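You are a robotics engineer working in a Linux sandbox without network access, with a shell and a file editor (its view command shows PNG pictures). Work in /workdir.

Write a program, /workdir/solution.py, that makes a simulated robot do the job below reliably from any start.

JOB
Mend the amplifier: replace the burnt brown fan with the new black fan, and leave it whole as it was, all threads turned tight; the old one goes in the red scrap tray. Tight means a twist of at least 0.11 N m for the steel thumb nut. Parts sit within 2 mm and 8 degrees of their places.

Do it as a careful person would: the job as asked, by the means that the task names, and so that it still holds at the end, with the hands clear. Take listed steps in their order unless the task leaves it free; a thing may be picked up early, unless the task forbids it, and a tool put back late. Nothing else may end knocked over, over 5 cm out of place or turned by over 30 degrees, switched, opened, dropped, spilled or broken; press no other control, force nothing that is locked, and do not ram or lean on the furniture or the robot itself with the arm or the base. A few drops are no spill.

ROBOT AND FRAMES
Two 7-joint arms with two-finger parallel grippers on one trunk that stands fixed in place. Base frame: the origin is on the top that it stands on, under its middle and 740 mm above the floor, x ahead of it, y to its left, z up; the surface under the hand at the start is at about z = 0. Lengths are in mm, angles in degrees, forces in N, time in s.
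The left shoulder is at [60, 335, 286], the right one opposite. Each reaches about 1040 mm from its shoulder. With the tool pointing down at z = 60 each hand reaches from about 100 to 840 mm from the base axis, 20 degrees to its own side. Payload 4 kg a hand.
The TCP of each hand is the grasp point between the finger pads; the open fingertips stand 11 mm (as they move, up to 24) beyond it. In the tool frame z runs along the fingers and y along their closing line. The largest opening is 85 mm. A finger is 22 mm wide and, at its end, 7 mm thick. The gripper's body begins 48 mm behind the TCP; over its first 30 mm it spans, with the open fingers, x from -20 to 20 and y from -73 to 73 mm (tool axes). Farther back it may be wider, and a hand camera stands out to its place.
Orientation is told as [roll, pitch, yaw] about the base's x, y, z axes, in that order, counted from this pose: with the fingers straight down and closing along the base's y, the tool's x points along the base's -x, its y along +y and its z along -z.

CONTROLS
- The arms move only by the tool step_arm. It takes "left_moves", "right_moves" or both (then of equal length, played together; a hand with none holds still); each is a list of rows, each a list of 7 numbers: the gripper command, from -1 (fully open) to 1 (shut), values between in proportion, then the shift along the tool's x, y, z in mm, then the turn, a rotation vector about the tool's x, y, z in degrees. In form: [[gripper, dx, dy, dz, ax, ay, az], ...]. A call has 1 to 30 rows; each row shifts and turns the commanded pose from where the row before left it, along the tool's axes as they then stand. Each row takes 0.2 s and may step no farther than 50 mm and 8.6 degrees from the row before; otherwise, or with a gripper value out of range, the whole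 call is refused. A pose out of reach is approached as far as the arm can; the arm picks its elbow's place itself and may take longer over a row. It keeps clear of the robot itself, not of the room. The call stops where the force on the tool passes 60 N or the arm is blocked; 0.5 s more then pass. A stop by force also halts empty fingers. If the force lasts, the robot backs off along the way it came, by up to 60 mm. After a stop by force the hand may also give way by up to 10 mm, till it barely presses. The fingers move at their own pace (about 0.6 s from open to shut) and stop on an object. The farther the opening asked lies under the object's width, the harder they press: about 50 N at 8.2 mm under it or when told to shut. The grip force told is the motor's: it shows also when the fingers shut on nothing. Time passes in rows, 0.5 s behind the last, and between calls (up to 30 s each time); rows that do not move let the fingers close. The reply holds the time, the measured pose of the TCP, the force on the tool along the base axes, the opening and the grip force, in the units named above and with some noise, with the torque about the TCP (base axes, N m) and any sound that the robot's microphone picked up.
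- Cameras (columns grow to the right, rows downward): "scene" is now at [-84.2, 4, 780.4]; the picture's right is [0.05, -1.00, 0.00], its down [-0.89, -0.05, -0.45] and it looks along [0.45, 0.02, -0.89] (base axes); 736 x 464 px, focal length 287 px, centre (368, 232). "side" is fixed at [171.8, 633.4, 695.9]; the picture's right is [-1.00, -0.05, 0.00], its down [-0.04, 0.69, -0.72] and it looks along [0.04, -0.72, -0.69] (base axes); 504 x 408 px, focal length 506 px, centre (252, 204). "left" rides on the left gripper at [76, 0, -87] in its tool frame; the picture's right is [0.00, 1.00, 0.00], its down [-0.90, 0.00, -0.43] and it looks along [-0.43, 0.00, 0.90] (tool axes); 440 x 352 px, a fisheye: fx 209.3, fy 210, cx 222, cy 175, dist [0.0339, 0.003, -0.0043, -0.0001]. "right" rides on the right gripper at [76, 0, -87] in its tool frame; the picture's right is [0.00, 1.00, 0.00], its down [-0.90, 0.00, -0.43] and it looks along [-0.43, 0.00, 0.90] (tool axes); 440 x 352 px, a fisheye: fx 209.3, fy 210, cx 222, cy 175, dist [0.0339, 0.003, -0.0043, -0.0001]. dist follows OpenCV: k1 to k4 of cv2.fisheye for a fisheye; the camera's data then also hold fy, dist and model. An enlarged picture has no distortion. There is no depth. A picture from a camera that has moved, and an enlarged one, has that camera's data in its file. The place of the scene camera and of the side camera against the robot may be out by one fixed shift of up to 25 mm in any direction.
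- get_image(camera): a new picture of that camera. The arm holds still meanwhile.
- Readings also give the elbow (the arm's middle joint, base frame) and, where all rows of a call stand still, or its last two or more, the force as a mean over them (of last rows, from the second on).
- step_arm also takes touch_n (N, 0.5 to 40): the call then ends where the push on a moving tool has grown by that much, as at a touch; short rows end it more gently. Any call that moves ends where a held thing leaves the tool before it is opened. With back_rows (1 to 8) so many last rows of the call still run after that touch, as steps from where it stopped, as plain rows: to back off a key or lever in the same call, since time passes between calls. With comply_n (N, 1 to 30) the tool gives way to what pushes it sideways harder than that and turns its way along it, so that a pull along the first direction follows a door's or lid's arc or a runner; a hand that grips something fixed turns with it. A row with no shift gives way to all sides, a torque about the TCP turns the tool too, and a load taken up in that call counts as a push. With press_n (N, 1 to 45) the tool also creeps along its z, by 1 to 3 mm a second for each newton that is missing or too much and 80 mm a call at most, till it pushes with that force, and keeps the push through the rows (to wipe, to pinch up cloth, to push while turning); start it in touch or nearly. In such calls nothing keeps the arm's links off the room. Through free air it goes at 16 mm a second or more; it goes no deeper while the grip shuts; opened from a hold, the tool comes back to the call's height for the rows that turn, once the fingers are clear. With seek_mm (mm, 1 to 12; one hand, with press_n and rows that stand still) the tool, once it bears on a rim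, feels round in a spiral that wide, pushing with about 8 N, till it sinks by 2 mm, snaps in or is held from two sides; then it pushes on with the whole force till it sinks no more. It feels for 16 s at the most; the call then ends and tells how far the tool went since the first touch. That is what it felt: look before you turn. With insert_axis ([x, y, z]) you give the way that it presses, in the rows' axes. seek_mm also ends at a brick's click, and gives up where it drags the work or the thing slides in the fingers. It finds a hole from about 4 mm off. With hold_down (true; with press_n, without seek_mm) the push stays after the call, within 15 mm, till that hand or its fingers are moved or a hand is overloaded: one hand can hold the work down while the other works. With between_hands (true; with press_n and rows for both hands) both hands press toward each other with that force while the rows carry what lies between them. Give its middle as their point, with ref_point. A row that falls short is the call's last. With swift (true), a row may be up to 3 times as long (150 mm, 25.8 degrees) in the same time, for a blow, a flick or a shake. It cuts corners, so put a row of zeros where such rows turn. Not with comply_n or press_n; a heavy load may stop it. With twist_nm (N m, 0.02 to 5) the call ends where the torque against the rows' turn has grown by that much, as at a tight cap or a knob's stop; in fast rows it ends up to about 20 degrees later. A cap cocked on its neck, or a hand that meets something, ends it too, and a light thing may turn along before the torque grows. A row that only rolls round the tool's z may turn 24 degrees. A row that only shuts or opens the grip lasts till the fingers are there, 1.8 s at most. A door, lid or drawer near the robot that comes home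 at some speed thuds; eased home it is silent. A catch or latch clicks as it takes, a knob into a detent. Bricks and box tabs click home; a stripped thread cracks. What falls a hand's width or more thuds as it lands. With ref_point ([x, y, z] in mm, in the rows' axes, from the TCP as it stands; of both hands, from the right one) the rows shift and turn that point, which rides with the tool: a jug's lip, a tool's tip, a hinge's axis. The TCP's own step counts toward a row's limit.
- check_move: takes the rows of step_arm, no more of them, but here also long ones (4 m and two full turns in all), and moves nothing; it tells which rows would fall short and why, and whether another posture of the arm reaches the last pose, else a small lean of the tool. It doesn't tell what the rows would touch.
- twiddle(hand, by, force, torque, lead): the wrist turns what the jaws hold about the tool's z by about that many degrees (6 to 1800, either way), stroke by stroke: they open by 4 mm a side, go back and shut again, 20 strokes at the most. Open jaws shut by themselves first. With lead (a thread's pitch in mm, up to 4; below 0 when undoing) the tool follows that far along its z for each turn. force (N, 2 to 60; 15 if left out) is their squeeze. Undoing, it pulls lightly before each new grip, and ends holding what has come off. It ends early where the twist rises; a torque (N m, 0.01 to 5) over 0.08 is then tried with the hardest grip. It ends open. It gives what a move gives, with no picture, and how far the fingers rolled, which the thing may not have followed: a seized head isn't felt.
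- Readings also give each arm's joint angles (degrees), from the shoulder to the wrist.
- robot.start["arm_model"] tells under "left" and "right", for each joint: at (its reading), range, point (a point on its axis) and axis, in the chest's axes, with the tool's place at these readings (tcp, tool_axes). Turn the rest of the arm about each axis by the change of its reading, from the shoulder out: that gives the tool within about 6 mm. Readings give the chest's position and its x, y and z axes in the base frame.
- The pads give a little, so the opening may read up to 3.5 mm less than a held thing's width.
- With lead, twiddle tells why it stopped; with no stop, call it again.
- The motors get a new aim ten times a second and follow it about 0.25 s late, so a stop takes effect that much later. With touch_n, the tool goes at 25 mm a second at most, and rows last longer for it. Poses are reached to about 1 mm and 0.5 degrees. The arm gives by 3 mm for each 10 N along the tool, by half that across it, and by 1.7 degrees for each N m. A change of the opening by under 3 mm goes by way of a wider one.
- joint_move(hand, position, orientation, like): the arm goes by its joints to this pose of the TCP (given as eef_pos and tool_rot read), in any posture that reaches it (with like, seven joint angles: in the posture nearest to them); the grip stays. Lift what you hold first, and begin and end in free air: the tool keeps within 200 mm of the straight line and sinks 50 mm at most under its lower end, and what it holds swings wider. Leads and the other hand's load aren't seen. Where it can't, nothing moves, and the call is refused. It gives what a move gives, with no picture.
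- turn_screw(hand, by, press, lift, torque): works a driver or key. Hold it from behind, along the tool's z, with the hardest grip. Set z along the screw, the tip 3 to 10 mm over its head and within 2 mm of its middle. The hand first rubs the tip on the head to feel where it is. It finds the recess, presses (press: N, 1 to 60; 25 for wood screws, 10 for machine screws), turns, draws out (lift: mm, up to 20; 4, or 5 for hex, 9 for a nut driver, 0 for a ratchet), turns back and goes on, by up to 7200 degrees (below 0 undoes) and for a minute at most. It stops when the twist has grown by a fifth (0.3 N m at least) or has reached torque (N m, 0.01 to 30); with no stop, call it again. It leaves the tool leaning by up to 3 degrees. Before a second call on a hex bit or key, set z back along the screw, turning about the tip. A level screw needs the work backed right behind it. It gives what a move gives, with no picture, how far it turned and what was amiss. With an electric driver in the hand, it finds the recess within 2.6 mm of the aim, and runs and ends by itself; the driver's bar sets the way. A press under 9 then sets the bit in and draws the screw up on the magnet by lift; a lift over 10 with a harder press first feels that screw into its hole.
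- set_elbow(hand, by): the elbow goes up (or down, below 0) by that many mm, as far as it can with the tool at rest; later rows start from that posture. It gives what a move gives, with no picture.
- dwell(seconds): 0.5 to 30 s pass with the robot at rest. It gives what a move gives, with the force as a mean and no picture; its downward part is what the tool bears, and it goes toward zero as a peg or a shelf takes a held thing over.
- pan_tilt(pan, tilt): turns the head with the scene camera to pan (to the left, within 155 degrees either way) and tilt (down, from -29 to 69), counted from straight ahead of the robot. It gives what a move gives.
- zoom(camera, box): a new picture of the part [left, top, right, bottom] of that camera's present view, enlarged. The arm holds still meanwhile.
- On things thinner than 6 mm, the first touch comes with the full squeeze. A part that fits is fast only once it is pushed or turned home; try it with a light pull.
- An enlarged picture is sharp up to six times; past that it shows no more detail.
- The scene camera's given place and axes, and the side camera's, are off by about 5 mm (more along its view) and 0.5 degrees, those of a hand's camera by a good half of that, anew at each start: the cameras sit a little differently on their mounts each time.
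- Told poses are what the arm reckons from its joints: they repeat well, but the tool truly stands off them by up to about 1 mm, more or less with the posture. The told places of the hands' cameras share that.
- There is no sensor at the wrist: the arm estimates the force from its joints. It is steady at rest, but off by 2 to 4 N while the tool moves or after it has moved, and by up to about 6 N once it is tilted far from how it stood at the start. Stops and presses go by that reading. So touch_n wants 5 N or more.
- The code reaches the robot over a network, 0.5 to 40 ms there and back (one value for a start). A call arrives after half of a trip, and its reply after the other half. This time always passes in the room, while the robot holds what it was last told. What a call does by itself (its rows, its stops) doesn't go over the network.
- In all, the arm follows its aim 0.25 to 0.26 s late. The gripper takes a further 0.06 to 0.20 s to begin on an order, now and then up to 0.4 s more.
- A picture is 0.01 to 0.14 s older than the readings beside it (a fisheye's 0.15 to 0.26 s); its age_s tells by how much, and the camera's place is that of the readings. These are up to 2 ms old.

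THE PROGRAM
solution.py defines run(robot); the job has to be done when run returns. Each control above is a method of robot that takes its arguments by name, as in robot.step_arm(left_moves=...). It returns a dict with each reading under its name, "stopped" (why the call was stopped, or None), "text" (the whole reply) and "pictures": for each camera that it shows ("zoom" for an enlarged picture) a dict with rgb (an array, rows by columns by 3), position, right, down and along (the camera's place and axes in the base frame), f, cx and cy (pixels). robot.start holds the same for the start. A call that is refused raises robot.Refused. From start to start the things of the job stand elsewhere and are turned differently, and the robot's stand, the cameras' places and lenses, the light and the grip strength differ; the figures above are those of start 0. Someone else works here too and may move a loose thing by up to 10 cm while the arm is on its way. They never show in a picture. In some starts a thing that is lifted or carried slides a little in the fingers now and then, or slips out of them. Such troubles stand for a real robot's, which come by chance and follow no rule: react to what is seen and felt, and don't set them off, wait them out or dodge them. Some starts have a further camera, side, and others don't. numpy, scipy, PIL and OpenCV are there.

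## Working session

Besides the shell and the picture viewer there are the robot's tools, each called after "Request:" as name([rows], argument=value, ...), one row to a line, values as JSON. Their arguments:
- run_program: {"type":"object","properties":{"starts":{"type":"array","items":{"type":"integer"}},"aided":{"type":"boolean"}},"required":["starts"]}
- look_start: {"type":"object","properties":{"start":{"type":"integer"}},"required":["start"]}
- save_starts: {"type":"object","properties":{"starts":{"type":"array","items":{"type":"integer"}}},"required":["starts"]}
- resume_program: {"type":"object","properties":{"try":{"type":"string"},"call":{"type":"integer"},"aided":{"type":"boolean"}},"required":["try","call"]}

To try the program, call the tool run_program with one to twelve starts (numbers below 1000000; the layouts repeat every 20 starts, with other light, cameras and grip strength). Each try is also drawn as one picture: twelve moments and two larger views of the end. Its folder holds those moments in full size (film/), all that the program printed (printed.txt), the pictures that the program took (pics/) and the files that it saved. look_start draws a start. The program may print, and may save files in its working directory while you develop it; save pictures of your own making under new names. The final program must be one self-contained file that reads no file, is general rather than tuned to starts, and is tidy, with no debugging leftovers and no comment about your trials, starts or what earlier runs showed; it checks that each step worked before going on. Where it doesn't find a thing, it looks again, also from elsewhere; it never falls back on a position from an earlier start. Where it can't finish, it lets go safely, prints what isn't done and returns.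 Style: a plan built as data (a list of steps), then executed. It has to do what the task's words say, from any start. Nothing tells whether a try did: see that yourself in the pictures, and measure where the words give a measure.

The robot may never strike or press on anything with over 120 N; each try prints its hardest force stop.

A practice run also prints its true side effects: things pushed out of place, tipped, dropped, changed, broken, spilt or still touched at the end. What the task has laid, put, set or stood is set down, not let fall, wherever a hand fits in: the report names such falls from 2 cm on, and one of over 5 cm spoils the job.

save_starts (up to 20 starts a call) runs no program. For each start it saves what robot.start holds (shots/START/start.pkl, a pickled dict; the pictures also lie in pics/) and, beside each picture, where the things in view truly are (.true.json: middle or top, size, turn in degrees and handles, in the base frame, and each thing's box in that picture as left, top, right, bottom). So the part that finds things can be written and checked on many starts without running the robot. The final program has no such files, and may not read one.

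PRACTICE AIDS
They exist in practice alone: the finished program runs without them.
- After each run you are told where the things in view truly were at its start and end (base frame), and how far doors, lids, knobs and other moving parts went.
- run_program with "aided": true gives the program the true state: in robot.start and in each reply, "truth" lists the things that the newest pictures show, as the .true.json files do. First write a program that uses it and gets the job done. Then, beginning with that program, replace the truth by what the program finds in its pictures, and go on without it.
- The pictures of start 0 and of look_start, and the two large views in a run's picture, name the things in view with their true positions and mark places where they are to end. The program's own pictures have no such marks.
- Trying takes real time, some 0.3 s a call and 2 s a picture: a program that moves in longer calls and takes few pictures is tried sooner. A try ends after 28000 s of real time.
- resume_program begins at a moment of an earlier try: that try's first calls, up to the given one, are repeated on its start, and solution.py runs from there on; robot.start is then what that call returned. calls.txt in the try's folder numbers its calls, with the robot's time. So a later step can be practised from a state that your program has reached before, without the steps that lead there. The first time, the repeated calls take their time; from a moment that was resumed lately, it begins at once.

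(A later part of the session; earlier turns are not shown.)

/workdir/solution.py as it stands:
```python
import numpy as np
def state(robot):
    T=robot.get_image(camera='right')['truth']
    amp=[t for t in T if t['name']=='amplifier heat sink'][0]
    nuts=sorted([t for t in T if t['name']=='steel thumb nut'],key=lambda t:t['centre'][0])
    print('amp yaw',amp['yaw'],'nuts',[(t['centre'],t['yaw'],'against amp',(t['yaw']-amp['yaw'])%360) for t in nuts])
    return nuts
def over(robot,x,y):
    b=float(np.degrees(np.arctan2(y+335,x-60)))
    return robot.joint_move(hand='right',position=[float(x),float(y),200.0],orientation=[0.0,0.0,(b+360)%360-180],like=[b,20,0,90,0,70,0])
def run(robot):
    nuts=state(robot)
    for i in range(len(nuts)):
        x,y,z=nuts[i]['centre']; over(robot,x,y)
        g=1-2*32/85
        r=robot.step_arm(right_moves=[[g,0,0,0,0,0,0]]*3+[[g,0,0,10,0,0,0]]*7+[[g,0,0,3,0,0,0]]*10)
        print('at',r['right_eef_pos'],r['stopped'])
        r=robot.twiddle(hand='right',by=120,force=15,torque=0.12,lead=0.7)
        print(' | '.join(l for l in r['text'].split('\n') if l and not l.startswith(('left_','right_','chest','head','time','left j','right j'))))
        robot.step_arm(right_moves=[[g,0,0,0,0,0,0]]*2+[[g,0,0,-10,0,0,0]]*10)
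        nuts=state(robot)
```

Request:
resume_program(try="043_start102", call=432, aided=true)

```text
start 102: the program ran to its end; ended at 726 s after 11 calls; force stops 0; side effects: none; picture: runs/044_start102/film.png
truly, at the start (base frame, mm): new black fan middle [425.0, 116.0, 17.0], turned -167.0 degrees; grey fan guard middle [329.0, -80.0, 69.0], turned -90.0 degrees; steel thumb nut middle [309.0, -60.0, 82.0], turned -90.0 degrees; steel thumb nut middle [349.0, -100.0, 82.0], turned -90.0 degrees; burnt brown fan middle [329.0, -80.0, 55.0], turned -90.0 degrees; red scrap tray top [319.0, -295.0, 14.0], turned -90.0 degrees; red scrap tray middle [319.0, -294.0, 21.0], turned -90.0 degrees; folded teal t-shirt middle [330.0, -553.0, 29.0], turned -179.0 degrees; folded teal t-shirt middle [334.0, -559.0, 9.0], turned 179.0 degrees; grey t-shirt middle [614.0, -548.0, 54.0], its own corners (two of the hem, then the upper outer ends) [[697.0, -587.0, 2.0], [673.0, -569.0, 2.0], [703.0, -500.0, 26.0], [692.0, -507.0, 1.0]], the middle of its top edge [584.0, -538.0, 88.0], 10% lying open; beige work board middle [355.0, -39.0, 6.0], turned -94.0 degrees; amplifier heat sink middle [329.0, -80.0, 43.0], turned -90.0 degrees; red trackball ball middle [612.0, 272.0, 24.0], turned 14.0 degrees
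truly, at the end (base frame, mm): new black fan middle [321.0, -80.0, 55.0], turned 171.0 degrees; grey fan guard middle [321.0, -80.0, 69.0], turned -99.0 degrees; steel thumb nut middle [304.0, -57.0, 82.0], turned 133.0 degrees; steel thumb nut middle [338.0, -103.0, 82.0], turned 9.0 degrees; burnt brown fan middle [321.0, -292.0, 24.0], turned 180.0 degrees; red scrap tray top [320.0, -293.0, 14.0], turned -90.0 degrees; amplifier heat sink middle [321.0, -80.0, 43.0], turned -99.0 degrees; beige work board middle [356.0, -38.0, 6.0], turned -94.0 degrees; red scrap tray middle [320.0, -292.0, 21.0], turned -90.0 degrees; teal t-shirt middle [329.0, 418.0, 44.0], its own corners (two of the hem, then the upper outer ends) [[235.0, 410.0, 3.0], [339.0, 436.0, 2.0], [248.0, 292.0, 12.0], [260.0, 477.0, 1.0]], the middle of its top edge [438.0, 386.0, 4.0], 12% lying open; red trackball ball middle [612.0, 272.0, 24.0], turned 14.0 degrees; small white dish middle [612.0, 272.0, 10.0], turned 14.0 degrees
amp yaw -99.0 nuts [([304.0, -57.0, 82.0], 133.0, 'against amp', 232.0), ([337.0, -103.0, 82.0], 9.0, 'against amp', 108.0)]
at [304.0, -57.4, 99.8] None
fingers rolled: 0.0 | strokes: 2 | stopped: the twist at the wrist rose to the torque asked for
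amp yaw -99.0 nuts [([304.0, -57.0, 82.0], 133.0, 'against amp', 232.0), ([337.0, -103.0, 82.0], 9.0, 'against amp', 108.0)]
at [336.4, -103.3, 99.7] None
fingers rolled: 1.0 | strokes: 2 | stopped: the twist at the wrist rose to the torque asked for
amp yaw -99.0 nuts [([304.0, -57.0, 82.0], 133.0, 'against amp', 232.0), ([338.0, -103.0, 82.0], 9.0, 'against amp', 108.0)]
```

Request:
resume_program(try="043_start100", call=455, aided=true)

```text
start 100: the program ran to its end; ended at 763 s after 11 calls; force stops 0; side effects: none; picture: runs/045_start100/film.png
truly, at the start (base frame, mm): new black fan middle [204.0, 251.0, 16.0], turned 114.0 degrees; grey fan guard middle [329.0, 20.0, 69.0], turned -90.0 degrees; steel thumb nut middle [309.0, 40.0, 82.0], turned -90.0 degrees; steel thumb nut middle [349.0, 0.0, 82.0], turned -90.0 degrees; burnt brown fan middle [329.0, 20.0, 55.0], turned -90.0 degrees; red scrap tray top [319.0, -195.0, 14.0], turned -90.0 degrees; red scrap tray middle [319.0, -194.0, 21.0], turned -90.0 degrees; amplifier heat sink middle [329.0, 20.0, 43.0], turned -90.0 degrees; beige work board middle [346.0, 70.0, 6.0], turned -82.0 degrees; folded teal t-shirt middle [330.0, -453.0, 29.0], turned -179.0 degrees; folded teal t-shirt middle [334.0, -459.0, 9.0], turned 179.0 degrees; grey t-shirt middle [614.0, -448.0, 54.0], its own corners (two of the hem, then the upper outer ends) [[697.0, -487.0, 2.0], [673.0, -469.0, 2.0], [703.0, -400.0, 26.0], [692.0, -407.0, 1.0]], the middle of its top edge [584.0, -438.0, 88.0], 10% lying open
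truly, at the end (base frame, mm): new black fan middle [328.0, 19.0, 55.0], turned 88.0 degrees; grey fan guard middle [328.0, 19.0, 69.0], turned -92.0 degrees; steel thumb nut middle [309.0, 40.0, 82.0], turned 120.0 degrees; steel thumb nut middle [347.0, -1.0, 82.0], turned 35.0 degrees; burnt brown fan middle [320.0, -192.0, 24.0], turned 180.0 degrees; red scrap tray top [319.0, -193.0, 14.0], turned -90.0 degrees; amplifier heat sink middle [328.0, 19.0, 43.0], turned -93.0 degrees; beige work board middle [346.0, 71.0, 6.0], turned -82.0 degrees; red scrap tray middle [319.0, -192.0, 21.0], turned -90.0 degrees; teal t-shirt middle [328.0, 518.0, 44.0], its own corners (two of the hem, then the upper outer ends) [[235.0, 510.0, 3.0], [339.0, 536.0, 2.0], [248.0, 392.0, 12.0], [260.0, 577.0, 1.0]], the middle of its top edge [438.0, 486.0, 4.0], 12% lying open; red trackball ball middle [602.0, 366.0, 24.0], turned -6.0 degrees; small white dish middle [602.0, 366.0, 10.0], turned -6.0 degrees
amp yaw -92.0 nuts [([309.0, 40.0, 82.0], 120.0, 'against amp', 212.0), ([347.0, -1.0, 82.0], 34.0, 'against amp', 126.0)]
at [309.0, 40.5, 99.7] None
fingers rolled: 17.0 | strokes: 2 | stopped: the twist at the wrist rose to the torque asked for
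amp yaw -92.0 nuts [([309.0, 40.0, 82.0], 120.0, 'against amp', 212.0), ([347.0, -1.0, 82.0], 34.0, 'against amp', 126.0)]
at [347.0, -1.0, 99.4] None
fingers rolled: 1.0 | strokes: 2 | stopped: the twist at the wrist rose to the torque asked for
amp yaw -93.0 nuts [([309.0, 40.0, 82.0], 120.0, 'against amp', 213.0), ([347.0, -1.0, 82.0], 35.0, 'against amp', 128.0)]
```

```bash
cd /workdir; cp v/final_043.py solution.py; md5sum solution.py runs/043_start107/solution.py; python3 -m py_compile solution.py && echo compiles; grep -n -i -E "truth|pickle|trace|note\(|np\.load|imread|imwrite" solution.py; tail -48 solution.py | head -20
```

```text
fdfc1fe7a8fe5b79c3378878eb47daf0  solution.py
fdfc1fe7a8fe5b79c3378878eb47daf0  runs/043_start107/solution.py
compiles


# ---------------------------------------------------------------- the plan

PLAN = [
    # (what it is called, the action, the things that it works on)
    ("find the things", Job.survey),
    ("undo the first nut", Job.take_off, "first nut"),
    ("undo the second nut", Job.take_off, "second nut"),
    ("lift off the guard", Job.take_off, "guard"),
    ("lay the old fan in the scrap tray", Job.scrap, "old fan"),
    ("fit the new fan", Job.fit_on, "new fan"),
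    ("put the guard back", Job.fit_on, "guard"),
    ("screw the first nut tight", Job.screw_on, "first nut"),
    ("screw the second nut tight", Job.screw_on, "second nut"),
    ("look the work over", Job.inspect),
]
LAST_STEP = ("get the hands empty and clear", Job.withdraw)  # taken however far the plan got
TRIES = 8
```

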